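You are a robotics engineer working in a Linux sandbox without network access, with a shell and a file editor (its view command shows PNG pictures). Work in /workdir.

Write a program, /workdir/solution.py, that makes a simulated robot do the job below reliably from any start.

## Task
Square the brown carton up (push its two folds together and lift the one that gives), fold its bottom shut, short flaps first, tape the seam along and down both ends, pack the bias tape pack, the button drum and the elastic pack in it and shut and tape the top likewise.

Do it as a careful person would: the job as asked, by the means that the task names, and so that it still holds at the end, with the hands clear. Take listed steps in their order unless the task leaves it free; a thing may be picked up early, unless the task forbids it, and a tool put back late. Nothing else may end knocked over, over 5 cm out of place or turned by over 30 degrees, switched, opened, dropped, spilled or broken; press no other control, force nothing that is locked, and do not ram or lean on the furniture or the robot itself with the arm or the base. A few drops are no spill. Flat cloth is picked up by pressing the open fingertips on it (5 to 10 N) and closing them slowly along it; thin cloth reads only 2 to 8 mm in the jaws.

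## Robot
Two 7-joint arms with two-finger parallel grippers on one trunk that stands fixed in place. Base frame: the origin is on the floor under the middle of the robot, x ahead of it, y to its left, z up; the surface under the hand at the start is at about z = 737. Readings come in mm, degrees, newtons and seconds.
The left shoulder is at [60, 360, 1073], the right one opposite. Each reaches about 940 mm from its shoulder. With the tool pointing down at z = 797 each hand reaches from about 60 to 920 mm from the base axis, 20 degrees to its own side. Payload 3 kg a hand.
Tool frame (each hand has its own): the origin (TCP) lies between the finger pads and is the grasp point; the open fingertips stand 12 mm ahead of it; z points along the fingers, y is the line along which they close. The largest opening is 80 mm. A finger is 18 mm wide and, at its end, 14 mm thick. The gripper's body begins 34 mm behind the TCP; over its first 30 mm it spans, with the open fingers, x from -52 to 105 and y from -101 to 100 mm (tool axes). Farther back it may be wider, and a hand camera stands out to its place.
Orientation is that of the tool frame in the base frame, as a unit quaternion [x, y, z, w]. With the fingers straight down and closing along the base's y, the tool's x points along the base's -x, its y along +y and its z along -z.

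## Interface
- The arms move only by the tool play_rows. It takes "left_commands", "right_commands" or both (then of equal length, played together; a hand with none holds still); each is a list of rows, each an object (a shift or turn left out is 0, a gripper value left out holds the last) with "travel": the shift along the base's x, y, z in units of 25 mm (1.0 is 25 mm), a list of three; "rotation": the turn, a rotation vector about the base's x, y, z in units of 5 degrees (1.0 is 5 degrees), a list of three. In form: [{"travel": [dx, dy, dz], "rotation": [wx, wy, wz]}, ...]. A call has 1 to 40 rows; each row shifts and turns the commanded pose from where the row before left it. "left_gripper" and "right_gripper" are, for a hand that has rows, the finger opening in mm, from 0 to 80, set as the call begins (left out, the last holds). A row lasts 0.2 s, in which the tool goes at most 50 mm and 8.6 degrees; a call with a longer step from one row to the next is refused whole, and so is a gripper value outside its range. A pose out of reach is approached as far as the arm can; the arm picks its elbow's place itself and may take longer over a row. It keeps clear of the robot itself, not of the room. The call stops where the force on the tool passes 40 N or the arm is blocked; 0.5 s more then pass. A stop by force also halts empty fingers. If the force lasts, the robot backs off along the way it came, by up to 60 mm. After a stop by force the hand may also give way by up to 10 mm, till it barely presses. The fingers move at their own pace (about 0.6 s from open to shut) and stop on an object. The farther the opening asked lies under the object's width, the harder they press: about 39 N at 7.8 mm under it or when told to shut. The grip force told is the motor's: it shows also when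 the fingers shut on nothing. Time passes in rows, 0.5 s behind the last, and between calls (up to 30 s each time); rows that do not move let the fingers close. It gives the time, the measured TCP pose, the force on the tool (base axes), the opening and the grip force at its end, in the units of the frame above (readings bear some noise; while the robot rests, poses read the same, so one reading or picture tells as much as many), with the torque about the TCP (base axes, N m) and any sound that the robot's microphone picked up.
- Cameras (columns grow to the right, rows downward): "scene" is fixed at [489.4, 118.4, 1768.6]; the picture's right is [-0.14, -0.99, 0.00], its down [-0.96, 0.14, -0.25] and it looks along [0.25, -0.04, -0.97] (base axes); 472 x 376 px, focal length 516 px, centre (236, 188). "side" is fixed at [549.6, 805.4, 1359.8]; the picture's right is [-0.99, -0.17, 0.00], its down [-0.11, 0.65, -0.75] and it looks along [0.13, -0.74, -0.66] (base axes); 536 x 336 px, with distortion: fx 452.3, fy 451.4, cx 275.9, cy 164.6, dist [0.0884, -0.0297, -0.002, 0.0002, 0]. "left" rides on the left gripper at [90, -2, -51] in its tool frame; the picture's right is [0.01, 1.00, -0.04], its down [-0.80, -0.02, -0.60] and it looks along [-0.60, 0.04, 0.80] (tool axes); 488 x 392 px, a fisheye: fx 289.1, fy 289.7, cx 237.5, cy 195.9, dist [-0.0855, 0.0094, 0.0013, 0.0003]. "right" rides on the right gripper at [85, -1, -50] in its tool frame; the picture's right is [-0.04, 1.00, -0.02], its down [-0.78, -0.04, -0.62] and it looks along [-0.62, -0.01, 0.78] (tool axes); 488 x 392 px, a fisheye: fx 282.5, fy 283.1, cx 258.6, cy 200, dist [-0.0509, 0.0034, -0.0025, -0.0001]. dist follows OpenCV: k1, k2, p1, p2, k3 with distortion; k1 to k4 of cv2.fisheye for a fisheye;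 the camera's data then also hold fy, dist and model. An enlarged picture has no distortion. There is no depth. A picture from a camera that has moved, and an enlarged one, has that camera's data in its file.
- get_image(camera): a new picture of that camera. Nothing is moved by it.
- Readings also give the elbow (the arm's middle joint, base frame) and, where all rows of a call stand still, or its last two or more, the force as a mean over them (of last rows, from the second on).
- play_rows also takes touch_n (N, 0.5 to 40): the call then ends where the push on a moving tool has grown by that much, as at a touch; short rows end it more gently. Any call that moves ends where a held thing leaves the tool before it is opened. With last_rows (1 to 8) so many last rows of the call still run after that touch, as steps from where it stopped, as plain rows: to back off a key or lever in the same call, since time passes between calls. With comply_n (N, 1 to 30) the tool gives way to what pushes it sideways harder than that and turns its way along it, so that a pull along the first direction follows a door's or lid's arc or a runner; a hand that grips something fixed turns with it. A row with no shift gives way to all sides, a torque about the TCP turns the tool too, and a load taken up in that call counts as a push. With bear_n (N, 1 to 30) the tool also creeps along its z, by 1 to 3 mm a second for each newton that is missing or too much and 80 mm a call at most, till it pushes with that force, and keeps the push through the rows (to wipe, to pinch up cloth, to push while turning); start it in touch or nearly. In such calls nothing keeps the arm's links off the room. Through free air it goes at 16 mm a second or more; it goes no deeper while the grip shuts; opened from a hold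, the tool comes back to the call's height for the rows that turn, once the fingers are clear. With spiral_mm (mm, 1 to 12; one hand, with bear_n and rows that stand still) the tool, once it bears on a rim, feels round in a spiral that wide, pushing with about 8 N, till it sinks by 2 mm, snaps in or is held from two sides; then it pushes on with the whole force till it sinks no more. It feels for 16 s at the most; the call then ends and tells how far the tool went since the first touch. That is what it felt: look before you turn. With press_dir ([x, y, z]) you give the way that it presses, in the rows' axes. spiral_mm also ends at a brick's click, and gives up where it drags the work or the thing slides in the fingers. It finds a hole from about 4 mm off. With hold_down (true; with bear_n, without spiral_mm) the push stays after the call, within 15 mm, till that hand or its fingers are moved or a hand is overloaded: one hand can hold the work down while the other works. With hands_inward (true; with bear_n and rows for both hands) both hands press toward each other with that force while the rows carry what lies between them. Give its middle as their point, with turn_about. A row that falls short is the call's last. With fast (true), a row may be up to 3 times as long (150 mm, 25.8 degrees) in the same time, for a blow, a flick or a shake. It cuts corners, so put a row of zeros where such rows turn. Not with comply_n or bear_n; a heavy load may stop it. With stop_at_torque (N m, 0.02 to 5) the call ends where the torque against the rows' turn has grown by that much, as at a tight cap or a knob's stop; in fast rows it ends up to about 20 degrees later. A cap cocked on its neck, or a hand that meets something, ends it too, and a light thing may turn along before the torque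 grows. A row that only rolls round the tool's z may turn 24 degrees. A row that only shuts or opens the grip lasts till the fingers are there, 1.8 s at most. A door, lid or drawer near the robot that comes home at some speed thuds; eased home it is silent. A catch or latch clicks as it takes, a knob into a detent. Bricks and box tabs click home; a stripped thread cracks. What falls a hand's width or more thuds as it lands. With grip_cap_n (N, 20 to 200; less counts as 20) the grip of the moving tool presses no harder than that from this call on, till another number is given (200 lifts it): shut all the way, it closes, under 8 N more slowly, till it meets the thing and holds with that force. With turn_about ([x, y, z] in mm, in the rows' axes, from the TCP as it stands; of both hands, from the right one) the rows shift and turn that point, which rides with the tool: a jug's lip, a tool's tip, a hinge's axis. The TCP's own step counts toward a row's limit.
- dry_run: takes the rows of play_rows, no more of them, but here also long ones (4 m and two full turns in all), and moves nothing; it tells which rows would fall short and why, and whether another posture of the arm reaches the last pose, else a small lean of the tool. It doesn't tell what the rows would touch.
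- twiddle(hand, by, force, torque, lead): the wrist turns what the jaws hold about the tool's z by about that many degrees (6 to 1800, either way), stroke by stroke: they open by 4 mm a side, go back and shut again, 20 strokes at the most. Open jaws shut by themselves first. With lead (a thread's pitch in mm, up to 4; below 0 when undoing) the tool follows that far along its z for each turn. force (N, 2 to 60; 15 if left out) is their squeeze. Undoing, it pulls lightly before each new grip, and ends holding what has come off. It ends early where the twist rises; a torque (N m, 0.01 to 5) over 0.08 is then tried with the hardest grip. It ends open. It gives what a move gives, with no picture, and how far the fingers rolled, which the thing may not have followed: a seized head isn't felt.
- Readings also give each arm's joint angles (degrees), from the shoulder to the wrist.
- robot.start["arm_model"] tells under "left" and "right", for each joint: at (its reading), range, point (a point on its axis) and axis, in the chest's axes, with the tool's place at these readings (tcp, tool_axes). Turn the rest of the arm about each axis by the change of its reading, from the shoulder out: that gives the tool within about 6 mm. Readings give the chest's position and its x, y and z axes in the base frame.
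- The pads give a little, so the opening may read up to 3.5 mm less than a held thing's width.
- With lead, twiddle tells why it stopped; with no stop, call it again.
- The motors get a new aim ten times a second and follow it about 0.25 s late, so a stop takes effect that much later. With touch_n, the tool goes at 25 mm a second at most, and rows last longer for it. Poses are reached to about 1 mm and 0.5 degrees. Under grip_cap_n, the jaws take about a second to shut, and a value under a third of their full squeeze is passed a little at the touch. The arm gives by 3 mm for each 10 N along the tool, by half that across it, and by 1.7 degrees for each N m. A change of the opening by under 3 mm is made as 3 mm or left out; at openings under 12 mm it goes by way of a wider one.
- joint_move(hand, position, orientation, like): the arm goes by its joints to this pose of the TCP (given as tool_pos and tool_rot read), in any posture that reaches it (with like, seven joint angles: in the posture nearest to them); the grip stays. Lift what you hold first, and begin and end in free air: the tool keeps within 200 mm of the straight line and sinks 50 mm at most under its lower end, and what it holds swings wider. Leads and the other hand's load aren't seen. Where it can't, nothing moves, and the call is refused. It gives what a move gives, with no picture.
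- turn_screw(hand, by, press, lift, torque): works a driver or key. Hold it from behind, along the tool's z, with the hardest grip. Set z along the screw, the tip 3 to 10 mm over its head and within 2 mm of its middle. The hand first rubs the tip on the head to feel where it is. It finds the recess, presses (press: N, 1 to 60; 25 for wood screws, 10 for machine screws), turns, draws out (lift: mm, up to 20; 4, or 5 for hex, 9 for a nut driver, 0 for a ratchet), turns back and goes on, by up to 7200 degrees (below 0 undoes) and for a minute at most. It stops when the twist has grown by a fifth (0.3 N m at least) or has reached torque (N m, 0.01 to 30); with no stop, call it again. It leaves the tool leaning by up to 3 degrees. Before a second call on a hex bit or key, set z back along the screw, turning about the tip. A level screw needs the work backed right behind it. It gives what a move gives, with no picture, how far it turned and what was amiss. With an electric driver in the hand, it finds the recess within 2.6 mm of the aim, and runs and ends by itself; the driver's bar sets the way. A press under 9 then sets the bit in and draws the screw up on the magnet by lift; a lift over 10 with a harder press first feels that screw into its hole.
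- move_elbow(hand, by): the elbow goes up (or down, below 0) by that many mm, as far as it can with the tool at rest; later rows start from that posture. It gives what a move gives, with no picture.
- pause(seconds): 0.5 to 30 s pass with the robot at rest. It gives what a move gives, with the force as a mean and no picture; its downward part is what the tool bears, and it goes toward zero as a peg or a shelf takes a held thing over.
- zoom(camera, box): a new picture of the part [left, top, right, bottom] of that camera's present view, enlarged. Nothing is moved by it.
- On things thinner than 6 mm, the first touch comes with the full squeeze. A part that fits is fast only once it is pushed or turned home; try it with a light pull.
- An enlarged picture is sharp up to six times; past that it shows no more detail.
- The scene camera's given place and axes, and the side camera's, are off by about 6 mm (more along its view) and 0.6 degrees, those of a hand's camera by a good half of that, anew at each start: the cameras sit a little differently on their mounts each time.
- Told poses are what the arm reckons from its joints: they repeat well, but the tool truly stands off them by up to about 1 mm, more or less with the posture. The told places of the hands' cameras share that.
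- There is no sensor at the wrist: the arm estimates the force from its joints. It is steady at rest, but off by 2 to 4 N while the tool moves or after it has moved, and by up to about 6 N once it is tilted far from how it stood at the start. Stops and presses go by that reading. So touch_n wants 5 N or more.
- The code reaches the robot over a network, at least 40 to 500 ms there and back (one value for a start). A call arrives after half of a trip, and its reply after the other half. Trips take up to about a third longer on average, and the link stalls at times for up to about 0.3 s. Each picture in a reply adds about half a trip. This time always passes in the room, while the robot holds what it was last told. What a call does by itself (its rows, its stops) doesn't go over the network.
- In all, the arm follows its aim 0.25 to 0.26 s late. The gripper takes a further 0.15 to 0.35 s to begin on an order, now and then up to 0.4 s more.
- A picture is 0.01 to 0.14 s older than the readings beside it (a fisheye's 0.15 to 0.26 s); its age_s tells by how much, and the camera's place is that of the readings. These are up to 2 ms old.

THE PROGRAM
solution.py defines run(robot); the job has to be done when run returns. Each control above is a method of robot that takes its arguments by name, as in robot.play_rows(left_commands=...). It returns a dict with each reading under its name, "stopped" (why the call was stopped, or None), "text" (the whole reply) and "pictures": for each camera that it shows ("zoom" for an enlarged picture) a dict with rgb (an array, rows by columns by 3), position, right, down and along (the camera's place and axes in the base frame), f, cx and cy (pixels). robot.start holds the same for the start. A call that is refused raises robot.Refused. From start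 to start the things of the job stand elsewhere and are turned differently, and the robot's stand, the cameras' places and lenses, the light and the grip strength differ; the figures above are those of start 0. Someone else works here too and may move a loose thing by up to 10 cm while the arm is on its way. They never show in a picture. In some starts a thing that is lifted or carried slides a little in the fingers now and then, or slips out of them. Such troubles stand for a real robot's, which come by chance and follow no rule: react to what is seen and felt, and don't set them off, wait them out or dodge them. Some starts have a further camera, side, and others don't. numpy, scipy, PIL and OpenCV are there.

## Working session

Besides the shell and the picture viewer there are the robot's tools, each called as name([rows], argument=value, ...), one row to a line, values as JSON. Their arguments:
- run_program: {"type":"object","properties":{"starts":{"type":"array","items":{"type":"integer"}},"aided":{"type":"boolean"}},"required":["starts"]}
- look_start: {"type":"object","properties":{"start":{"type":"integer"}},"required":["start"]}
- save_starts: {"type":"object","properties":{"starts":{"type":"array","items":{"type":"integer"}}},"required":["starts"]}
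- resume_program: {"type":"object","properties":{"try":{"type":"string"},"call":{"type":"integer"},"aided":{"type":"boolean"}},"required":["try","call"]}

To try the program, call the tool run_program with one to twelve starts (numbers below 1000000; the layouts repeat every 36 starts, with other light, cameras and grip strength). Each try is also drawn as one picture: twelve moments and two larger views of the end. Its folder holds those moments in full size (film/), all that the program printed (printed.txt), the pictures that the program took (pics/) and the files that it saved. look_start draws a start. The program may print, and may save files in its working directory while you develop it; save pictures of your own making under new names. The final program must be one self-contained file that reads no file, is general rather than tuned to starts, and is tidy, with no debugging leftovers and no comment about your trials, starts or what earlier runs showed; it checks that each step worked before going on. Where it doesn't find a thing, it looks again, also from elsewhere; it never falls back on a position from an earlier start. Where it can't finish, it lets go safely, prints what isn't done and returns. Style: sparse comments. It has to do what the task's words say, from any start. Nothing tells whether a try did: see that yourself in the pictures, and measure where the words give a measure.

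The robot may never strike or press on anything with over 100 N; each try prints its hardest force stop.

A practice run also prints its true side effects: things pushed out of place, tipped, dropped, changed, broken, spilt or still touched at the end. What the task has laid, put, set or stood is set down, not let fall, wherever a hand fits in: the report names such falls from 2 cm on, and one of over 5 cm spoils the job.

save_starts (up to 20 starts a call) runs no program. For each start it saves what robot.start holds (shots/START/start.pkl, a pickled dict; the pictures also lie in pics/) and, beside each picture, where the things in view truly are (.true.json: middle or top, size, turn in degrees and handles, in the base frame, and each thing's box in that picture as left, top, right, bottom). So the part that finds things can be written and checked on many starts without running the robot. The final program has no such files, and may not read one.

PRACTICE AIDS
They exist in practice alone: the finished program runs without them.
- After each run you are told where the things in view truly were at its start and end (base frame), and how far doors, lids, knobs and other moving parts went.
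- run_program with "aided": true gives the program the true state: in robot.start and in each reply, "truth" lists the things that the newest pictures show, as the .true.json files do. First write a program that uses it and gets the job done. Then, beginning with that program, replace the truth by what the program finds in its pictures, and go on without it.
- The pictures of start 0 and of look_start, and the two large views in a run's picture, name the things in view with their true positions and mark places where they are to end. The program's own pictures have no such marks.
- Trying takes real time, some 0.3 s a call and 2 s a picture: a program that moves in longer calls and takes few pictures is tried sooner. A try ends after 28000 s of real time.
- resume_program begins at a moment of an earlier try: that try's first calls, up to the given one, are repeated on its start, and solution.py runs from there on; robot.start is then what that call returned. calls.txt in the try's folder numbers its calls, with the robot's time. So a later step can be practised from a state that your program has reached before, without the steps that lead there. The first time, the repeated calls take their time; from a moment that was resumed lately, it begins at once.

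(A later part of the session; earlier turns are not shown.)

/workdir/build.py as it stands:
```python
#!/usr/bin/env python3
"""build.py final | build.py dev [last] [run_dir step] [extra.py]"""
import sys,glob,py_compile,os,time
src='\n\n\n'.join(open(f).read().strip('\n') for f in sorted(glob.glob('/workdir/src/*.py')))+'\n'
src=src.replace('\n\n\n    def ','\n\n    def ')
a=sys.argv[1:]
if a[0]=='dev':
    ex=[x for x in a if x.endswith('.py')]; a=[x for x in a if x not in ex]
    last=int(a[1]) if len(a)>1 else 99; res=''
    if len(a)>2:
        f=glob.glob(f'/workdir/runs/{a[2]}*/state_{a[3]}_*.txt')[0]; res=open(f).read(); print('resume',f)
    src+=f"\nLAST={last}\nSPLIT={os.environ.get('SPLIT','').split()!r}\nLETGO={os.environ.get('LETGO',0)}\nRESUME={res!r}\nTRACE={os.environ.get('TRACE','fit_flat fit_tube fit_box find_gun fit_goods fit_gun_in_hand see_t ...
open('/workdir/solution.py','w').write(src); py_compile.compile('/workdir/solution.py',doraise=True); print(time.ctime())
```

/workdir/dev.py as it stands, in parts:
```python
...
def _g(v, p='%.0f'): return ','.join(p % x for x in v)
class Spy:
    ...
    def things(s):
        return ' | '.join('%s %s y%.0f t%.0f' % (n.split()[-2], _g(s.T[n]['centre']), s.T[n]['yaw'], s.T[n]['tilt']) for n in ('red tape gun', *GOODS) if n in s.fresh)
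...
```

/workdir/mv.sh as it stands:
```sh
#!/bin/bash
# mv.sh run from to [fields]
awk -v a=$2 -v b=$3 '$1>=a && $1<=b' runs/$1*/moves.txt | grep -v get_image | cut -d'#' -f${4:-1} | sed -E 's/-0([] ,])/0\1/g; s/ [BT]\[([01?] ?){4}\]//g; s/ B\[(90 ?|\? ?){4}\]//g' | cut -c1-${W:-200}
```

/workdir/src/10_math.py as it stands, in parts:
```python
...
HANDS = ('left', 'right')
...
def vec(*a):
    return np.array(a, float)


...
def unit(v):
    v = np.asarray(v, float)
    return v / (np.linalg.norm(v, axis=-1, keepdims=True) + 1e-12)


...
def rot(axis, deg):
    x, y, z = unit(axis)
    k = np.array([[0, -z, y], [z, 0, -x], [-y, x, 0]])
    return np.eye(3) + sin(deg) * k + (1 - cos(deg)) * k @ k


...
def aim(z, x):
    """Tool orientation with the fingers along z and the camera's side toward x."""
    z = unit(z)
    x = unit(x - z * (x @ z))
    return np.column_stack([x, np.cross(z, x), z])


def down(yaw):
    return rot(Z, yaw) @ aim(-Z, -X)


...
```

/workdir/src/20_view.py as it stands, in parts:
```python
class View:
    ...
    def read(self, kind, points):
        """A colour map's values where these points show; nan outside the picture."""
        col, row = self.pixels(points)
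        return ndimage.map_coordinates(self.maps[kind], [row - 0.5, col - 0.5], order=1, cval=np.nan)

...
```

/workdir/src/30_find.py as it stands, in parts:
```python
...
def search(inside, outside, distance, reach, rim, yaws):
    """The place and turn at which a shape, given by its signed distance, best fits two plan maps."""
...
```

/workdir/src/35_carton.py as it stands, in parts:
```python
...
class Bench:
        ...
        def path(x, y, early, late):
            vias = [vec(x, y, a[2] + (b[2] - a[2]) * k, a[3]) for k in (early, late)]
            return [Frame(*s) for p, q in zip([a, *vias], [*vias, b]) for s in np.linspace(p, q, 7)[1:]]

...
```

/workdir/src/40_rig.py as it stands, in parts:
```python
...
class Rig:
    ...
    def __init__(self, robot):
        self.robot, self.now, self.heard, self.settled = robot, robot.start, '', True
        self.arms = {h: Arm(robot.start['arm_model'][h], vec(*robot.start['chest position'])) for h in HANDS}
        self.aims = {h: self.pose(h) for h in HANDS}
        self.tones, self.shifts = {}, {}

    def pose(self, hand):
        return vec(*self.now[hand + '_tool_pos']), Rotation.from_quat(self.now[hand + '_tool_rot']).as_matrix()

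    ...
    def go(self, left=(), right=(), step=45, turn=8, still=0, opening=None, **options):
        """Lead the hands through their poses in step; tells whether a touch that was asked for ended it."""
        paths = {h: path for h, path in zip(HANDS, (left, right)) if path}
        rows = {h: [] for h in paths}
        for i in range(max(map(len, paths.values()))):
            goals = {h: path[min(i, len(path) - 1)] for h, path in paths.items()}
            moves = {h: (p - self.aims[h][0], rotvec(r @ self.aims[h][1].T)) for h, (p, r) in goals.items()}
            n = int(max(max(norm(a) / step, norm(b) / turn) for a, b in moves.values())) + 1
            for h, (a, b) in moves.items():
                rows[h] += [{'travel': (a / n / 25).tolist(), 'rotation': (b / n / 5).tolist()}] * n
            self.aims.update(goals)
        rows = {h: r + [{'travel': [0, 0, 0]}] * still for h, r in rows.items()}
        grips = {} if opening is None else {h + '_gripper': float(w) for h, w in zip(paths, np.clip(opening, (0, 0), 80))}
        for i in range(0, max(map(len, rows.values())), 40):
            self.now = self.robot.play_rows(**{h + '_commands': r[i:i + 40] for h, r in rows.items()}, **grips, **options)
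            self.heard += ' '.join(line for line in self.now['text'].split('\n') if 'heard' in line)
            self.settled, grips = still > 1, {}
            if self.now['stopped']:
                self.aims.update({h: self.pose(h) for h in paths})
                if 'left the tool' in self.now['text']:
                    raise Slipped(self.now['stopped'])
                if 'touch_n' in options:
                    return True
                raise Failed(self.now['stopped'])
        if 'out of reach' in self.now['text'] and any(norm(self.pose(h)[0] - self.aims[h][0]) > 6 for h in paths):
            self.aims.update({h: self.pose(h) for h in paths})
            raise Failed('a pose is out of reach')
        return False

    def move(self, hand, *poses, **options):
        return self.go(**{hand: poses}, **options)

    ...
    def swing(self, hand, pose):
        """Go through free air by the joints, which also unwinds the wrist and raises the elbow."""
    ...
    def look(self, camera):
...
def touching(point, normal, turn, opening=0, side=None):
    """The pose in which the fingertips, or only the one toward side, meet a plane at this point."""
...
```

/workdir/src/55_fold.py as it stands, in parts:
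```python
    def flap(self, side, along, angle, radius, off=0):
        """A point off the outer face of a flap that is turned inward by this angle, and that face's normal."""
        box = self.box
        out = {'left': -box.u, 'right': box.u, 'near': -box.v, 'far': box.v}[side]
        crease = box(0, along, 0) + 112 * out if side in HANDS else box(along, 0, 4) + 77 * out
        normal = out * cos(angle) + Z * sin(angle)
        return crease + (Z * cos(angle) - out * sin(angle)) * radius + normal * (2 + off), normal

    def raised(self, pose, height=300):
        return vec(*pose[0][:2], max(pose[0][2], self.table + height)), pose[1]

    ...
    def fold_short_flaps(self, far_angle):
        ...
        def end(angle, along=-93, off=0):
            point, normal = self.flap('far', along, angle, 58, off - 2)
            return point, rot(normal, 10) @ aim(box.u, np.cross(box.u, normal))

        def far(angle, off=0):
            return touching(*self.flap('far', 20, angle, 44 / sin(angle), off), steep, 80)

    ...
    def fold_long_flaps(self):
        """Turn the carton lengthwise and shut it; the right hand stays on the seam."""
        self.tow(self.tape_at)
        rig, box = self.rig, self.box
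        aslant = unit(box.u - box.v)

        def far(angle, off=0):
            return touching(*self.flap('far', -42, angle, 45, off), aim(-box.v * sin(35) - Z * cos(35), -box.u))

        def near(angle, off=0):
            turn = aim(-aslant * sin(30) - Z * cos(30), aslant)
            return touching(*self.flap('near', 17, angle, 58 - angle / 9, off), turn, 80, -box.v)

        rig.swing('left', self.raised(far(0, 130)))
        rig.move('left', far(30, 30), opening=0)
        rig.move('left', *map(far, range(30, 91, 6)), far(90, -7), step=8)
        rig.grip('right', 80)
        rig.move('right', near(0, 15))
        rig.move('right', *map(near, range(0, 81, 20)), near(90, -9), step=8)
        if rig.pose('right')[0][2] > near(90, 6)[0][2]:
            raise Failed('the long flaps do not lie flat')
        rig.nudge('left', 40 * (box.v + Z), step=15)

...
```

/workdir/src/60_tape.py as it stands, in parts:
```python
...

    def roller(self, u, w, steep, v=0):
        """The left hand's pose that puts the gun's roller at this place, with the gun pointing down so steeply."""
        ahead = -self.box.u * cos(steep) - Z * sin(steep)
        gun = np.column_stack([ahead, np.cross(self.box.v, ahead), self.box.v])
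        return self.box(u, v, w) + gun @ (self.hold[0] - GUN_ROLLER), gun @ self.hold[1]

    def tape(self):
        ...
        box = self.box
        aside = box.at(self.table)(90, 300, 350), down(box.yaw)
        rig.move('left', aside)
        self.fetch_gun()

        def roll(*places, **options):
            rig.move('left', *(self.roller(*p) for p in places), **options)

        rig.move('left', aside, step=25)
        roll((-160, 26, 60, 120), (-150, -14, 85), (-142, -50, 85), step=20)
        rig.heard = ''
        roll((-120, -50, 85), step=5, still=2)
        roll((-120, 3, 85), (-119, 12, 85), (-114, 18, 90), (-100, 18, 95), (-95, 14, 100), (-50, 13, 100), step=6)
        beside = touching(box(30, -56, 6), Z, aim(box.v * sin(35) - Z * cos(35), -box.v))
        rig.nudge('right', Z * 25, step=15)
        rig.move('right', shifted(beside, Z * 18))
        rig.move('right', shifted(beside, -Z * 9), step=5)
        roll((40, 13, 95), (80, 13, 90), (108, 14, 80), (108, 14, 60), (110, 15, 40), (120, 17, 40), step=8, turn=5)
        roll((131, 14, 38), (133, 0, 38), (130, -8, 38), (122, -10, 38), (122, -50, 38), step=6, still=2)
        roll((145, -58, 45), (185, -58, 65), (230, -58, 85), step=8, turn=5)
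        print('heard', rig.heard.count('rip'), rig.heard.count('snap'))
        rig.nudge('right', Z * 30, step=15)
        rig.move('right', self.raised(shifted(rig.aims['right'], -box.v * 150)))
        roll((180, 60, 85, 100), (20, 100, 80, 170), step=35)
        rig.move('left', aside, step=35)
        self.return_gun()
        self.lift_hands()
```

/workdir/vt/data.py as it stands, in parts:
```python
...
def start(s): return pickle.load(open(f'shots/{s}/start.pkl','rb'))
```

```bash
cd /workdir && cat src/30_find.py src/35_carton.py; cat dev.py; cat exp/gst.py
```

```text
def camera_shift(shots):
    """How far a hand's camera sits from its told place (tool axes), judged by its dark finger pads."""
    def score(shift, width):
        total = 0
        for view, pos, turn, opening in shots:
            lines = [vec((8.3, 1.5, 11), (8.3, 9.3, 11), (8.3, 9.3, -4.1), (-5, 9.3, -4.1)) + Y * opening / 2]
            lines.append(lines[0][::-1] * vec(1, -1, 1))
            lines = (np.array(lines) - shift) @ turn.T + pos
            total += view.contrast('dark', lines[:, :-1].reshape(-1, 3), lines[:, 1:].reshape(-1, 3), width)
        return total

    steps = range(-9, 10, 3)
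    return climb(score, max(block([0], steps, steps), key=lambda s: score(s, 3)), (2, 1, 1), (3, 1.5))[0]


def fit_solids(views, kind, solids, start, scales, widths):
    """Fit the outlines of solids(state) to a colour; gives the state and the mean contrast."""
    def score(state, width):
        return np.mean([v.contrast(kind, *v.outline(s), width) for s in solids(state) for v in views])

    return climb(score, start, scales, widths)


CELL = 4
PLAN = np.stack(np.meshgrid(np.arange(160, 1060, CELL), np.arange(-640, 860, CELL), [0.0], indexing='ij'), -1)[:, :, 0]


def from_above(views, kind, z):
    """A colour as each view shows it on the level z; nan where the view has nothing."""
    return np.array([v.read(kind, PLAN + Z * z) for v in views], np.float32)


def blend(maps):
    return np.nansum(maps, 0) / np.maximum(np.isfinite(maps).sum(0), 1).astype(np.float32)


def search(inside, outside, distance, reach, rim, yaws):
    """The place and turn at which a shape, given by its signed distance, best fits two plan maps."""
    steps = np.arange(-reach // CELL, reach // CELL + 1) * CELL
    found = []
    for yaw in yaws:
        d = distance(*(block(steps, steps, [0]) @ rot(Z, yaw)).T[:2]).reshape(len(steps), -1)
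        core, ring = np.float32(d < 0), np.float32((d > CELL) & (d < rim))
        fit = cv2.filter2D(inside, -1, core / core.sum(), borderType=cv2.BORDER_CONSTANT)
        fit *= cv2.filter2D(outside, -1, ring / ring.sum(), borderType=cv2.BORDER_CONSTANT)
        at = np.unravel_index(fit.argmax(), fit.shape)
        found.append((fit[at], *PLAN[at][:2], yaw))
    return max(found)


FLAT = block((-183.5, 183.5), (-126.5, 126.5), (0, 11))


def fit_flat(views, guess, rough=False):
    state, quality = fit_solids(views, 'card', lambda s: [Frame(*s).place(FLAT)], guess.state,
                                (1, 1, 0.3, rough), (24, 12) if rough else (24, 10, 5))
    return Frame(*state) if quality > 0.25 else None


def find_flat(views, z):
    """The flat carton, with u toward the fold that gives."""
    card, table = (blend(from_above(views, kind, z + 8)) for kind in ('card', 'table'))
    quality, *state = search(card, table, lambda u, v: np.maximum(abs(u) - 187, abs(v) - 127), 260, 30, range(0, 180, 6))
    flat = fit_flat(views, Frame(*state, z), True) if quality > 0.3 else None
    if flat is None:
        return None

    def slots(side):
        across = block(side * np.arange(22, 53), [-115, -100, -85, -70, 70, 85, 100, 115], [9]).reshape(31, 8, 3)
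        light = np.array([v.read('light', flat.place(across)) for v in views])
        return np.nansum(np.median(light, 1) - light.min(1))

    return flat if slots(-1) > slots(1) else Frame(*(flat.state + vec(0, 0, 180, 0)))


GUN_HANDLE = block((-111, 18), (-10.5, 10.5), (14, 44))
GUN_HUB = disc(76, 26, 37, [57])
GUN_ROLLER = vec(183, -32.5, 29)


def find_gun(views, z):
    """The tape gun: the origin lies under the grip on its handle, u points to its head."""
    red = blend(from_above(views, 'red', z + 44))
    quality, *state = search(red, 1 - red, lambda u, v: np.minimum(np.maximum(abs(u + 49) - 63, abs(v) - 12),
                                                                  np.hypot(u - 76, v - 26) - 37), 160, 30, range(-180, 180, 6))
    state, contrast = fit_solids(views, 'red', lambda s: [Frame(*s).place(GUN_HANDLE), Frame(*s).place(GUN_HUB)],
                                 (*state, z), (1, 1, 0.5, 0), (12, 6, 3))
    return Frame(*state) if quality > 0.35 and contrast > 0.3 else None


GOODS = {
    'bias tape pack': ('teal', block((-35, 35), (-22.5, 22.5), (0, 30))),
    'button drum': ('purple', disc(0, 0, 24.5, (0, 32))),
    'elastic pack': ('orange', block((-30, 30), (-20, 20), (0, 28))),
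}


def spot_goods(views, name, z, near=None, within=200):
    """The rough place of one of the goods, by its colour."""
    colour = blend(from_above(views, GOODS[name][0], z + 30))
    region = 1 if near is None else np.float32(np.linalg.norm((PLAN - near)[..., :2], axis=2) < within)
    quality, x, y, _ = search(colour * region, (1 - colour)**2, lambda u, v: np.interp(np.hypot(u, v), (0, 26, 55, 99), (-9, 0, CELL, 48)),
                              84, 30, [0])
    return vec(x, y, z) if quality > 0.12 else None


def fit_goods(views, name, spot):
    """The foot and the turn of one of the goods, and its size against the usual one."""
    kind, shape = GOODS[name]
    around = np.nanmean(views[-1].read('table', spot + disc(0, 0, 55, [0], 36)))
    foot = spot[2] + (0 if around > 0.75 else 11)

    def fit(state, free_size, widths):
        return fit_solids(views, kind, lambda s: [Frame(*s[:3], foot).place(shape * (1 + 0.08 * np.tanh(s[3])))],
                          state, (1, 1, 3 * (len(shape) == 8), 0.3 * free_size), widths)

    state, _ = max((fit((*spot[:2], yaw, 0), False, (12, 6)) for yaw in range(0, 180, 45)), key=lambda f: f[1])
    state, quality = fit(state, True, (5, 3))
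    return (Frame(*state[:3], foot), 1 + 0.08 * np.tanh(state[3])) if quality > 0.25 else None


def tube(angle):
    """The corners of the carton lying on a long wall, opened by this angle, in the flat carton's frame."""
    low = block((-183.5 - 5 * sin(angle), 33.5 + 5 * sin(angle)), (-126.5, 126.5), (0, 7))
    return np.vstack([low, low + 150 * vec(cos(angle), 0, sin(angle))])


def fit_tube(views, guess):
    """The frame of the lying carton and how far it is open."""
    state, quality = max((fit_solids(views, 'card', lambda s: [Frame(*s[:4]).place(tube(np.clip(s[4], 0, 130)))],
                                     (*guess.state, angle), (1, 1, 0.3, 0, 0.6), (30, 14, 6, 4))
                          for angle in (10, 75)), key=lambda f: f[1])
    return (Frame(*state[:4]), state[4]) if quality > 0.25 else (None, 0)


def fit_box(views, guess, table, spread=24):
    """The frame of the standing carton, from its foot and its upright edges, and how far it is out of square."""
    height = guess.origin[2] - table
    shape = block((-113.5, 113.5), (-78.5, 78.5), (-height, 0))

    def score(state, width):
        corners = Frame(*state[:4]).place(shape + np.outer(shape[:, 1], (sin(state[4]), cos(state[4]) - 1, 0)))
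        total = 0
        for view in views:
            a, b = view.outline(corners)
            low = np.minimum(a[:, 2], b[:, 2]) < table + 1
            total += view.contrast('card', a[low], b[low], width)
        return total / len(views)

    steps, turns = np.arange(-spread, spread + 1, 24), np.arange(-spread // 3, spread // 3 + 1, 8)
    starts = [vec(*guess.state, 0) + vec(*shift, 0, 0) for shift in block(steps, steps, turns)]
    state, _ = climb(score, max(starts, key=lambda s: score(s, 26)), (1, 1, 0.4, 0, 0), (20,))
    state, quality = climb(score, state, (1, 1, 0.4, 0, 0.6), (10, 5, 3))
    return (Frame(*state[:4]), state[4]) if quality > 0.3 else (None, 0)


def patch(u0, u1, v0, v1):
    return block(np.linspace(u0, u1, int((u1 - u0) / 25) + 2), np.linspace(v0, v1, int((v1 - v0) / 25) + 2), [0])


class Bench:
    """The table's near edge and the room between the things on it; the carton counts as room."""

    def __init__(self, views, flat, gun):
        free = np.nan_to_num(from_above(views, 'table', flat.origin[2])).max(0) > 0.5
        free |= (abs(flat.local(PLAN))[..., :2] < (194, 136)).all(-1)
        free = ndimage.median_filter(free, 9)
        ys = np.flatnonzero(abs(PLAN[0, :, 1] - 100) < 340)[::6]
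        x, y = PLAN[free[:, ys].argmax(0), ys, :2].T
        self.slope = np.median((x[10:] - x[:-10]) / (y[10:] - y[:-10]))
        self.edge = np.median(x - self.slope * y)
        free |= self.inset(PLAN) < 30
        free &= ~(abs(gun.local(PLAN) - X * 40)[..., :2] < (158, 22)).all(-1)
        self.gaps = CELL * (ndimage.distance_transform_edt(free) - ndimage.distance_transform_edt(~free))

    def inset(self, points):
        return points[..., 0] - self.edge - self.slope * points[..., 1]

    def room(self, points):
        cells = np.moveaxis((points - PLAN[0, 0])[..., :2] / CELL, -1, 0)
        return ndimage.map_coordinates(self.gaps, cells, order=1, mode='nearest')

    def crowding(self, points, margin):
        return (np.maximum(margin - self.room(points), 0)**2).sum(-1)

    def spot(self, footprint, wish, xs, ys, yaws, inset):
        """The place nearest to the wish at which a footprint has room."""
        def cost(frame):
            off = (frame.state - wish.state) * vec(1, 1, 4, 0)
            return self.crowding(frame.place(footprint), 20) + off @ off / 30 + 50 * max(inset - self.inset(frame.origin), 0)**2

        return min((Frame(*s, wish.origin[2]) for s in block(xs, ys, yaws)), key=cost)

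    def route(self, flat, goal):
        """Frames through which the flat carton can slide to the goal."""
        a, b = flat.state, goal.state.copy()
        b[2] = a[2] + wrap(b[2] - a[2])
        rim = patch(-187, 187, -127, 127)
        rim = rim[(abs(rim[:, :2]) > (186, 126)).any(1)]

        def path(x, y, early, late):
            vias = [vec(x, y, a[2] + (b[2] - a[2]) * k, a[3]) for k in (early, late)]
            return [Frame(*s) for p, q in zip([a, *vias], [*vias, b]) for s in np.linspace(p, q, 7)[1:]]

        def cost(frames):
            places = np.array([f.place(rim) for f in [flat, *frames]])
            overhang = np.maximum(85 - self.inset(np.array([f.origin for f in frames])), 0)
            return self.crowding(places, 20).sum() / 5 + 5 * overhang @ overhang + np.linalg.norm(np.diff(places, axis=0), axis=2).mean(1).sum()

        vias = block(np.arange(-45, 140, 30) + b[0], np.arange(-90, 91, 30) + (a[1] + b[1]) / 2, [0])[:, :2]
        direct = path(*(a + b)[:2] / 2, 0.5, 0.5)
        return min([direct] + [path(*via, *turns) for via in vias for turns in ((0, 1), (0.5, 0.5), (0, 0.5))], key=cost)




# ---- development wrapper ----
import builtins, pickle, base64, zlib, sys, traceback, time
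np.set_printoptions(precision=1, suppress=True, linewidth=200)
_log = open('log.txt', 'w'); _moves = open('moves.txt', 'w')
def _g(v, p='%.0f'): return ','.join(p % x for x in v)
class Spy:
    def __init__(s, robot, n=0):
        s.r = robot; s.start = robot.start; s.Refused = robot.Refused; s.n = n; s.T = {}; s.t = 0; s.take(robot.start); s.rig = None
    def take(s, r):
        s.fresh = set(); s.t = r.get('time_s', s.t)
        for t in r.get('truth') or []: s.T[t['name']] = t; s.fresh.add(t['name'])
    def ang(s, n):
        n = 'brown carton ' + n
        return '%.0f' % s.T[n]['now'] if n in s.fresh else '?'
    def truth(s):
        if not s.fresh: return ''
        o = 'W%s B[%s] T[%s]' % (s.ang('left wall') if s.ang('left wall') != '?' else s.ang('right wall'), *[' '.join(s.ang('%s %s flap' % (a, e)) for a in ('left', 'right', 'front', 'back')) for e in ('bottom', 'top')])
        c = s.T['brown carton'] if 'brown carton' in s.fresh else None
        if c:
            a = c['yaw']
            if c['tilt'] < 30: o += ' flat %s y%.0f t%.0f' % (_g(vec(*c['centre']) + 75 * vec(cos(a), sin(a), 0)), a, c['tilt'])
            elif 'brown carton back wall' in s.fresh: o += ' box %s y%.0f t%.0f' % (_g((vec(*c['centre']) + s.T['brown carton back wall']['centre']) / 2), a, c['tilt'])
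            else: o += ' front %s y%.0f t%.0f' % (_g(c['centre']), a, c['tilt'])
        return o
    def things(s):
        return ' | '.join('%s %s y%.0f t%.0f' % (n.split()[-2], _g(s.T[n]['centre']), s.T[n]['yaw'], s.T[n]['tilt']) for n in ('red tape gun', *GOODS) if n in s.fresh)
    def __getattr__(s, name):
        def call(**k):
            f = sys._getframe(1)
            while f and not (isinstance(f.f_locals.get('self'), Job) and f.f_code.co_name not in ('insist', 'travel')): f = f.f_back
            where = f.f_code.co_name if f else ''
            try: r = getattr(s.r, name)(**k)
            except s.Refused as e:
                print('REFUSED', where, name, e); raise
            s.n += 1; s.take(r)
            if 'left_tool_pos' in r:
                hs = ' '.join('%s %s F%s w%.0f' % (h[0].upper(), _g(r[h + '_tool_pos']), _g(r[h + '_wrist_force']), r[h + '_grip_width']) for h in HANDS)
                extra = ' | '.join(l for l in r['text'].split('\n') if not l.startswith(('left_', 'right_', 'left joints', 'right joints', 'time_s', 'chest', 'stops so far', 'hardest', 'truth')))
                extra = extra.replace('the force on the tool changed by as much as was asked', 'touch').split('; the commanded')[0].split('(the readings')[0]
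                if name != 'pause': builtins.print(s.n, where, hs, s.truth(), extra, '#', *[_g(r[h + '_joint angles']) for h in HANDS], '#', s.things(), file=_moves, flush=True)
                if extra and name != 'pause' and not extra.rstrip().endswith(('touch', 'rip', 'snap')) and 'mean' not in extra: print('>>', where, extra)
            else: builtins.print(s.n, where, name, k.get('camera'), file=_moves, flush=True)
            return {k: v for k, v in r.items() if k != 'truth'}
        return call
def print(*a): builtins.print('[%d %.0fs]' % (_spy.n, _spy.t), *a, file=_log, flush=True)
def _show(x):
    if isinstance(x, Frame): return '(%s)' % _g(x.state, '%.1f')
    if isinstance(x, (tuple, list)): return ' '.join(map(_show, x))
    if isinstance(x, float): return '%.2f' % x
    return str(x).replace('\n', '')
def _trace(name):
    f = globals()[name]
    def g(*a, **k):
        r = f(*a, **k); print('  ', name, *[x for x in a if isinstance(x, str)], _show(r), '~', _spy.things() if 'g' in name.split('_')[1][0] else _spy.truth()); return r
    globals()[name] = g
for _n in TRACE:
    if _n in globals(): _trace(_n)
_go = Rig.go
def _split(self, left=(), right=(), **k):
    f = sys._getframe(1)
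    while f and f.f_code.co_name not in SPLIT: f = f.f_back
    n = max(len(left), len(right))
    if not f or n < 2: return _go(self, left, right, **k)
    for i in range(n):
        if _go(self, *[[p[min(i, len(p) - 1)]] if p else () for p in (left, right)], **k): return True
        k.pop('opening', None)
    return False
Rig.go = _split
def _pack(x):
    if isinstance(x, (Frame, Bench, Arm, Rig, Job)): return ('@' + type(x).__name__, {k: _pack(v) for k, v in x.__dict__.items() if k not in ('robot', 'now')})
    if isinstance(x, dict): return {k: _pack(v) for k, v in x.items()}
    if isinstance(x, (list, tuple)): return type(x)(_pack(v) for v in x)
    if isinstance(x, View): return None
    if isinstance(x, np.ndarray) and x.size > 9999: return x.round().astype(np.float32)
    return x
def _unpack(x):
    if isinstance(x, tuple) and len(x) == 2 and isinstance(x[0], str) and x[0][:1] == '@':
        o = object.__new__(globals()[x[0][1:]]); o.__dict__.update(_unpack(x[1])); return o
    if isinstance(x, dict): return {k: _unpack(v) for k, v in x.items()}
    if isinstance(x, (list, tuple)): return type(x)(_unpack(v) for v in x)
    return x
def run(robot):
    global _spy
    if RESUME:
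        first, n, state = pickle.loads(zlib.decompress(base64.b64decode(RESUME)))
        _spy = Spy(robot, n); old = _unpack(state); now = robot.start if 'left_tool_pos' in robot.start else _spy.pause(seconds=0.5)
        init = Rig.__init__; Rig.__init__ = lambda s, r: None; job = Job(_spy); job.__dict__.update(old.__dict__); job.rig.robot = _spy; job.rig.now = now
        for h in HANDS:
            if norm(job.rig.aims[h][0] - job.rig.pose(h)[0]) > 12: print('DIVERGED', h, job.rig.aims[h][0], job.rig.pose(h)[0]); job.rig.aims[h] = job.rig.pose(h)
    else:
        first = 0; _spy = Spy(robot); job = Job(_spy)
    t0 = time.time()
    for i, (name, step) in list(enumerate(job.steps()))[first:LAST]:
        try: step()
        except Exception as e:
            print('FAILED', i, name, repr(e), _spy.truth(), ' < '.join('%s:%d' % (f.name, f.lineno) for f in traceback.extract_tb(e.__traceback__)[:0:-1]))
            for c in ('scene', 'left', 'right'): _spy.get_image(camera=c)
            if LETGO: job.let_go()
            return
        print('done', i, name, _spy.truth(), _show([job.lay_at, job.fold_at, job.tape_at]) if i == 0 else '')
        open('state_%d_%d.txt' % (i + 1, _spy.n), 'w').write(base64.b64encode(zlib.compress(pickle.dumps((i + 1, _spy.n, _pack(job))))).decode())
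    try:
        if 'extra' in globals(): extra(job)
    except Exception: print(traceback.format_exc()[-400:])
    print('END real %.0f s' % (time.time() - t0))
def gst(job,t):
    r=job.rig.now; g=_spy.T['red tape gun']; P,R=job.rig.pose('left')
    print(t,'z%.0f'%(P[2]-job.table),'F',_g(r['left_wrist_force']),'Mt',_g(vec(*r['left_ft_torque'])@R*100),'w',r['left_grip_width'],'c',_g((vec(*g['centre'])-P)@R),'h',_g((vec(*g['handles'][0])-P)@R),'t',g['tilt'],'' if 'red tape gun' in _spy.fresh else 'old')
```

View /workdir/start0/pics/000_scene.png

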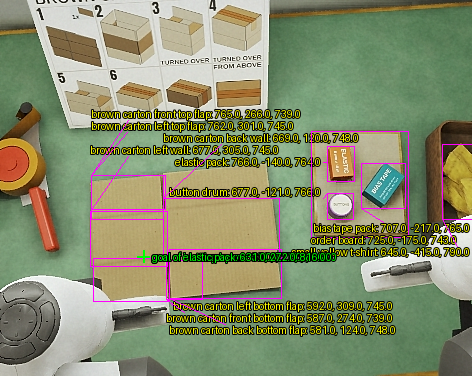

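```bash
cd /workdir && ls runs | tail -20; W=170 ./mv.sh 042 105 140
```

```text
035_start41
036_start37
037_start37
038_start37
039_start37
040_start37
041_start37
042_start37
043_start37
044_start0
044_start37
044_start38
044_start39
045_start37
046_start37
047_start37
048_start37
048_start48
048_start49
048_start50
107 tow L 548,328,1047 F0,-1,-2 w22 R 415,-25,986 F2,-2,0 w3 W87 B[84 88 0 43] box 474,67,873 y-78 t90  
108 tow L 548,328,1047 F0,0,-2 w22 R 444,-38,986 F1,-1,0 w3 W87 B[84 88 0 43] box 482,64,874 y-65 t90  
109 tow L 548,328,1047 F0,0,-2 w22 R 476,-47,986 F1,-2,0 w3 W87 B[84 89 0 43] box 490,62,874 y-53 t90  
110 tow L 548,328,1047 F0,0,-1 w22 R 508,-49,986 F2,-2,-1 w3 W87 B[84 89 0 43] box 498,60,874 y-40 t90  
111 tow L 548,328,1047 F0,0,-1 w22 R 539,-48,986 F1,-1,-2 w3 W87 B[84 89 0 43] box 506,56,874 y-28 t90  
112 tow L 548,328,1047 F0,0,-1 w22 R 568,-40,986 F2,0,-2 w3 W87 B[84 89 0 43] box 514,54,874 y-15 t90  
113 tow L 548,328,1047 F0,-1,0 w22 R 596,-28,987 F2,0,-3 w3 W87 B[84 89 0 43] box 522,52,874 y-2 t90  
114 tow L 548,328,1047 F0,-1,0 w22 R 620,-12,986 F2,0,0 w3 W87 B[84 89 0 43] box 530,50,874 y10 t90  
115 fold_long_flaps L 449,266,1047 F0,0,-1 w22 R 620,-13,986 F2,-1,0 w3 W87 B[84 89 0 43] box 530,50,874 y10 t90  
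116 fold_long_flaps L 471,142,981 F-1,1,0 w0 R 620,-13,987 F3,0,0 w3 W87 B[84 89 0 43] box 530,50,874 y10 t90  
117 fold_long_flaps L 476,116,966 F-1,2,0 w0 R 620,-13,986 F3,-1,1 w3 W87 B[84 89 0 43] box 530,50,874 y10 t90  
118 fold_long_flaps L 477,112,964 F-1,2,1 w0 R 620,-13,986 F2,-1,1 w3 W87 B[84 89 0 43] box 530,50,874 y10 t90  
119 fold_long_flaps L 477,108,961 F-1,3,0 w0 R 620,-13,986 F2,-1,1 w3 W87 B[84 89 0 43] box 530,50,874 y10 t90  
120 fold_long_flaps L 478,104,959 F-1,4,2 w0 R 620,-13,986 F2,-2,0 w3 W87 B[84 89 0 46] box 530,49,874 y10 t90  
121 fold_long_flaps L 478,95,960 F-3,6,0 w0 R 621,-15,986 F3,-4,-1 w4 W87 B[84 89 1 47] box 530,43,874 y12 t90  
122 fold_long_flaps L 482,81,965 F-4,4,0 w0 R 621,-15,986 F5,-5,0 w4 W87 B[85 89 2 51] box 528,40,873 y13 t90  
123 fold_long_flaps L 483,77,962 F-4,8,2 w0 R 621,-15,986 F5,-7,0 w4 W87 B[86 89 2 55] box 528,40,873 y13 t90  
124 fold_long_flaps L 483,75,959 F-4,7,5 w0 R 621,-15,986 F5,-7,0 w4 W87 B[86 89 2 60] box 528,40,873 y13 t90  
125 fold_long_flaps L 484,73,956 F-2,5,5 w0 R 621,-15,986 F4,-6,0 w4 W87 B[87 89 2 68] box 528,40,874 y13 t90  
126 fold_long_flaps L 484,72,950 F-2,4,6 w0 R 621,-15,986 F5,-6,0 w4 W87 B[88 89 2 77] box 528,40,873 y13 t90  
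127 fold_long_flaps L 484,71,947 F-2,4,8 w0 R 621,-15,986 F4,-5,0 w4 W87 B[89 90 2 84] box 528,40,873 y13 t90  
128 fold_long_flaps L 484,72,942 F-3,4,13 w0 R 620,-15,986 F4,-5,0 w4 W87 B[90 90 2 90] box 528,40,873 y13 t90  
129 fold_long_flaps L 484,70,942 F-2,2,13 w0 R 621,-15,986 F0,-1,1 w80 W87 B[90 90 1 90] box 528,40,873 y13 t90  
130 fold_long_flaps L 484,70,942 F-1,2,13 w0 R 596,-15,988 F1,1,2 w80 W87 B[90 90 1 90] box 528,40,873 y13 t90  
131 fold_long_flaps L 484,71,942 F-2,2,13 w0 R 594,-2,989 F0,-4,1 w80 W87 B[90 90 6 90] box 528,40,873 y13 t90  
132 fold_long_flaps L 484,72,942 F-3,5,13 w0 R 591,16,985 F2,-4,3 w80 W88 B[90 90 22 90] T[0 0 0 2] box 528,42,873 y13 t90  
133 fold_long_flaps L 484,72,942 F-3,5,13 w0 R 588,32,975 F1,-5,5 w80 W88 B[90 90 41 90] T[0 0 0 2] box 528,42,873 y13 t90  
134 fold_long_flaps L 484,72,942 F-3,6,13 w0 R 576,50,968 F2,-3,5 w80 W87 B[90 90 59 90] T[0 0 0 2] box 528,42,873 y13 t90  
135 fold_long_flaps L 484,72,942 F-3,5,13 w0 R 574,58,953 F3,-4,6 w80 W87 B[90 90 77 90] T[0 0 0 2] box 528,42,873 y13 t90  
136 fold_long_flaps L 484,72,942 F-2,6,12 w0 R 576,62,940 F-6,-6,16 w80 W87 T[0 0 0 2] box 528,42,873 y13 t90  
137 fold_long_flaps L 477,110,977 F0,0,-1 w0 R 575,64,940 F-5,-1,17 w80 W87 T[0 0 -1 3] box 528,44,873 y13 t90  
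138 tape L 457,227,1027 F-1,0,-1 w0 R 575,64,940 F-5,1,17 w80 W87 T[0 0 -1 3] box 528,44,873 y13 t90  
139 tape L 492,262,988 F-1,0,0 w0 R 575,64,940 F-5,0,16 w80 W87 T[0 0 -1 3] box 528,44,873 y13 t90  
```

```bash
cd /workdir && python3 - <<'E'
import re
def sub(f,a,b):
    s=open(f).read(); assert s.count(a)==1,(f,a,s.count(a)); open(f,'w').write(s.replace(a,b))
open('ed.py','w').write('''def sub(f,a,b):
    f='/workdir/src/'+f+'.py' if '.' not in f else f
    s=open(f).read(); assert s.count(a)==1,(f,a,s.count(a)); open(f,'w').write(s.replace(a,b))
def fn(f,name,new):
    """replace a whole def (method or function)"""
    import re
    f='/workdir/src/'+f+'.py'; s=open(f).read()
    m=re.search(r'^( *)def '+name+r'\\(.*\\n(?:(?:\\1 +.*)?\\n)*',s+'\\n',re.M); assert m,name
    old=m.group(0); tail=old[len(old.rstrip('\\n')):]
    open(f,'w').write(((s+'\\n')[:m.start()]+(new.strip('\\n')+tail if new else '')+(s+'\\n')[m.end():]).rstrip('\\n')+'\\n')
''')
from ed import *
sub('40_rig',"""                self.aims.update({h: self.pose(h) for h in paths})
                if 'left the tool'""","""                self.aims = {h: self.pose(h) for h in HANDS}
                if 'left the tool'""")
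sub('55_fold',"""        def far(angle, off=0):
            return touching(*self.flap('far', -42, angle, 45, off), aim(""","""        def far(radius, off):
            return touching(*self.flap('far', -42, 90, radius, off), aim(""")
sub('55_fold',"""        rig.swing('left', self.raised(far(0, 130)))
        rig.move('left', far(30, 30), opening=0)
        rig.move('left', *map(far, range(30, 91, 6)), far(90, -7), step=8)
""","""        rig.swing('left', self.raised(far(-130, 0)))
        rig.move('left', far(10, 100), far(28, 78), opening=0)
        rig.move('left', far(45, -7), step=4)
""")
sub('60_tape',"""    def roller(self, u, w, steep, v=0):""","""    def roller(self, u, w, steep, v=0, splay=0):""")
sub('60_tape',"""gun = np.column_stack([ahead,""","""gun = rot(self.box.u, splay) @ np.column_stack([ahead,""")
sub('60_tape',"""        rig.move('left', aside, step=25)
        roll((-160, 26, 60, 120), (-150, -14, 85), (-142, -50, 85), step=20)
""","""        level = -20, max(self.table + 230 - box.origin[2], 115), 90, 430, 90
        roll(level, step=25, turn=6)
        self.hold = vec(0, 0, 33), rot(Y, -8) @ down(0)
        roll((-20, -55, 90, 225), step=25, turn=6)
        roll((-20, -55, 90, 108), step=10)
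        roll((-20, -55, 90, 125), (-60, 45, 90, 125), step=20)
        rig.look('left')
        roll((-160, 45, 85), (-150, -14, 85), (-142, -50, 85), step=20)
""")
sub('60_tape',"""        roll((180, 60, 85, 100), (20, 100, 80, 170), step=35)
        rig.move('left', aside, step=35)
""","""        roll((200, 50, 90), (-20, 50, 90, 225), level, step=30, turn=6)
""")
E
cat >> dev.py <<'E'
E
python3 - <<'E'
import sys; sys.path.insert(0,'/workdir')
from ed import *
sub('/workdir/dev.py',"""    def __getattr__(s, name):
        def call""","""    def inhand(s, r):
        if 'red tape gun' not in s.fresh or not 15 < r['left_grip_width'] < 40: return ''
        g = s.T['red tape gun']; P = vec(*r['left_tool_pos']); R = Rotation.from_quat(r['left_tool_rot']).as_matrix()
        c, h = (vec(*g['centre']) - P) @ R, (vec(*g['handles'][0]) - P) @ R
        return 'c%s h%s piv%.0f pry%.0f M%s' % (_g(c), _g(h), np.degrees(np.arctan2((c - h)[2], -(c - h)[0])), np.degrees(np.arcsin(unit(c - h)[1])), _g(vec(*r['left_ft_torque']) @ R * 100))
    def __getattr__(s, name):
        def call""")
sub('/workdir/dev.py',"'#', s.things(), file","'#', s.things(), '#', s.inhand(r), file")
E
cd /workdir && sed -i 's/while f and f.f_code.co_name not in SPLIT/while f and f.f_code.co_name not in SPLIT/' dev.py && SPLIT="tape" ./build.py dev 7 041 5
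```

```text
resume /workdir/runs/041_start37/state_5_106.txt
Mon Jan  4 11:18:20 2027
```

resume_program(try="041_start37", call=106, aided=true)

```text
start 37: the program ran to its end; ended at 321 s after 64 calls; force stops 0; side effects: none; picture: runs/049_start37/film.png
truly, at the start (base frame, mm): brown carton middle [611.0, 144.0, 749.0], turned -97.0 degrees; bias tape pack middle [610.0, -323.0, 774.0], turned -122.0 degrees; brown carton inside top [567.0, 149.0, 825.0], turned -97.0 degrees; button drum middle [553.0, -251.0, 775.0], turned 112.0 degrees; elastic pack middle [667.0, -256.0, 773.0], turned 54.0 degrees; red tape gun middle [578.0, 400.0, 776.0], turned 20.0 degrees; brown carton left wall middle [615.0, 178.0, 755.0], turned to 2.0 degrees (shut 90.0, open 0.0); brown carton left bottom flap middle [531.0, 188.0, 755.0], turned to 0.0 degrees (shut 90.0, open 0.0); brown carton left top flap middle [700.0, 169.0, 755.0], turned to 0.0 degrees (shut 90.0, open 0.0); brown carton front bottom flap middle [523.0, 154.0, 749.0], turned to 0.0 degrees (shut 90.0, open 0.0); brown carton front top flap middle [700.0, 133.0, 749.0], turned to 0.0 degrees (shut 90.0, open 0.0); order board middle [614.0, -286.0, 753.0], turned -92.0 degrees; brown carton back wall middle [594.0, -5.0, 758.0], turned to 178.0 degrees (shut 90.0, open 0.0); brown carton back bottom flap middle [506.0, 5.0, 758.0], turned to 0.0 degrees (shut 90.0, open 0.0); carton leaflet middle [874.0, 40.0, 880.0], turned -100.0 degrees; small yellow t-shirt middle [473.0, -529.0, 797.0], its own corners (two of the hem, then the upper outer ends) [[484.0, -608.0, 767.0], [470.0, -536.0, 767.0], [568.0, -473.0, 767.0], [401.0, -590.0, 767.0]], the middle of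 its top edge [490.0, -444.0, 771.0], 20% lying open
truly, at the end (base frame, mm): brown carton middle [572.0, -87.0, 873.0], turned -21.0 degrees; bias tape pack middle [610.0, -323.0, 774.0], turned -122.0 degrees; brown carton inside top [599.0, -15.0, 918.0], turned -21.0 degrees; button drum middle [553.0, -251.0, 775.0], turned 112.0 degrees; elastic pack middle [667.0, -256.0, 773.0], turned 54.0 degrees; brown carton front bottom flap middle [582.0, -59.0, 948.0], turned to 50.7 degrees (shut 90.0, open 0.0); brown carton right bottom flap middle [671.0, -41.0, 921.0], turned to 88.7 degrees (shut 90.0, open 0.0); brown carton back bottom flap middle [621.0, 26.0, 947.0], turned to 52.6 degrees (shut 90.0, open 0.0); brown carton left bottom flap middle [532.0, 9.0, 921.0], turned to 88.6 degrees (shut 90.0, open 0.0); brown carton right wall middle [706.0, -56.0, 873.0], turned to 87.7 degrees (shut 90.0, open 0.0); red tape gun middle [473.0, 195.0, 776.0], turned 51.0 degrees; brown carton left wall middle [497.0, 24.0, 873.0], turned to 87.7 degrees (shut 90.0, open 0.0); brown carton front top flap middle [572.0, -86.0, 785.0], turned to 1.5 degrees (shut 90.0, open 0.0); brown carton right top flap middle [706.0, -56.0, 789.0], turned to -0.1 degrees (shut 90.0, open 0.0); order board middle [614.0, -286.0, 753.0], turned -92.0 degrees; brown carton left top flap middle [497.0, 24.0, 789.0], turned to 0.0 degrees (shut 90.0, open 0.0)
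truly, parts that move: brown carton left wall turns from 90 (shut) to 0 (open) degrees: 2 at the start, 2 to 87.7 on the way, 87.7 at the end; brown carton left bottom flap turns from 90 (shut) to 0 (open) degrees: 0 at the start, 0 to 90 on the way, 88.6 at the end; brown carton left top flap turns from 90 (shut) to 0 (open) degrees: 0 at the start, 0 to 0 on the way, 0 at the end; brown carton front bottom flap turns from 90 (shut) to 0 (open) degrees: 0 at the start, -0.4 to 90.3 on the way, 50.7 at the end; brown carton front top flap turns from 90 (shut) to 0 (open) degrees: 0 at the start, -2.8 to 2.2 on the way, 1.5 at the end; brown carton back wall turns from 90 (shut) to 0 (open) degrees: 178 at the start, 92.3 to 178 on the way, 92.3 at the end; brown carton back bottom flap turns from 90 (shut) to 0 (open) degrees: 0 at the start, 0 to 90.3 on the way, 52.6 at the end; brown carton right bottom flap turns from 90 (shut) to 0 (open) degrees: 88.5 at the start, 88.5 to 90 on the way, 88.7 at the end
```

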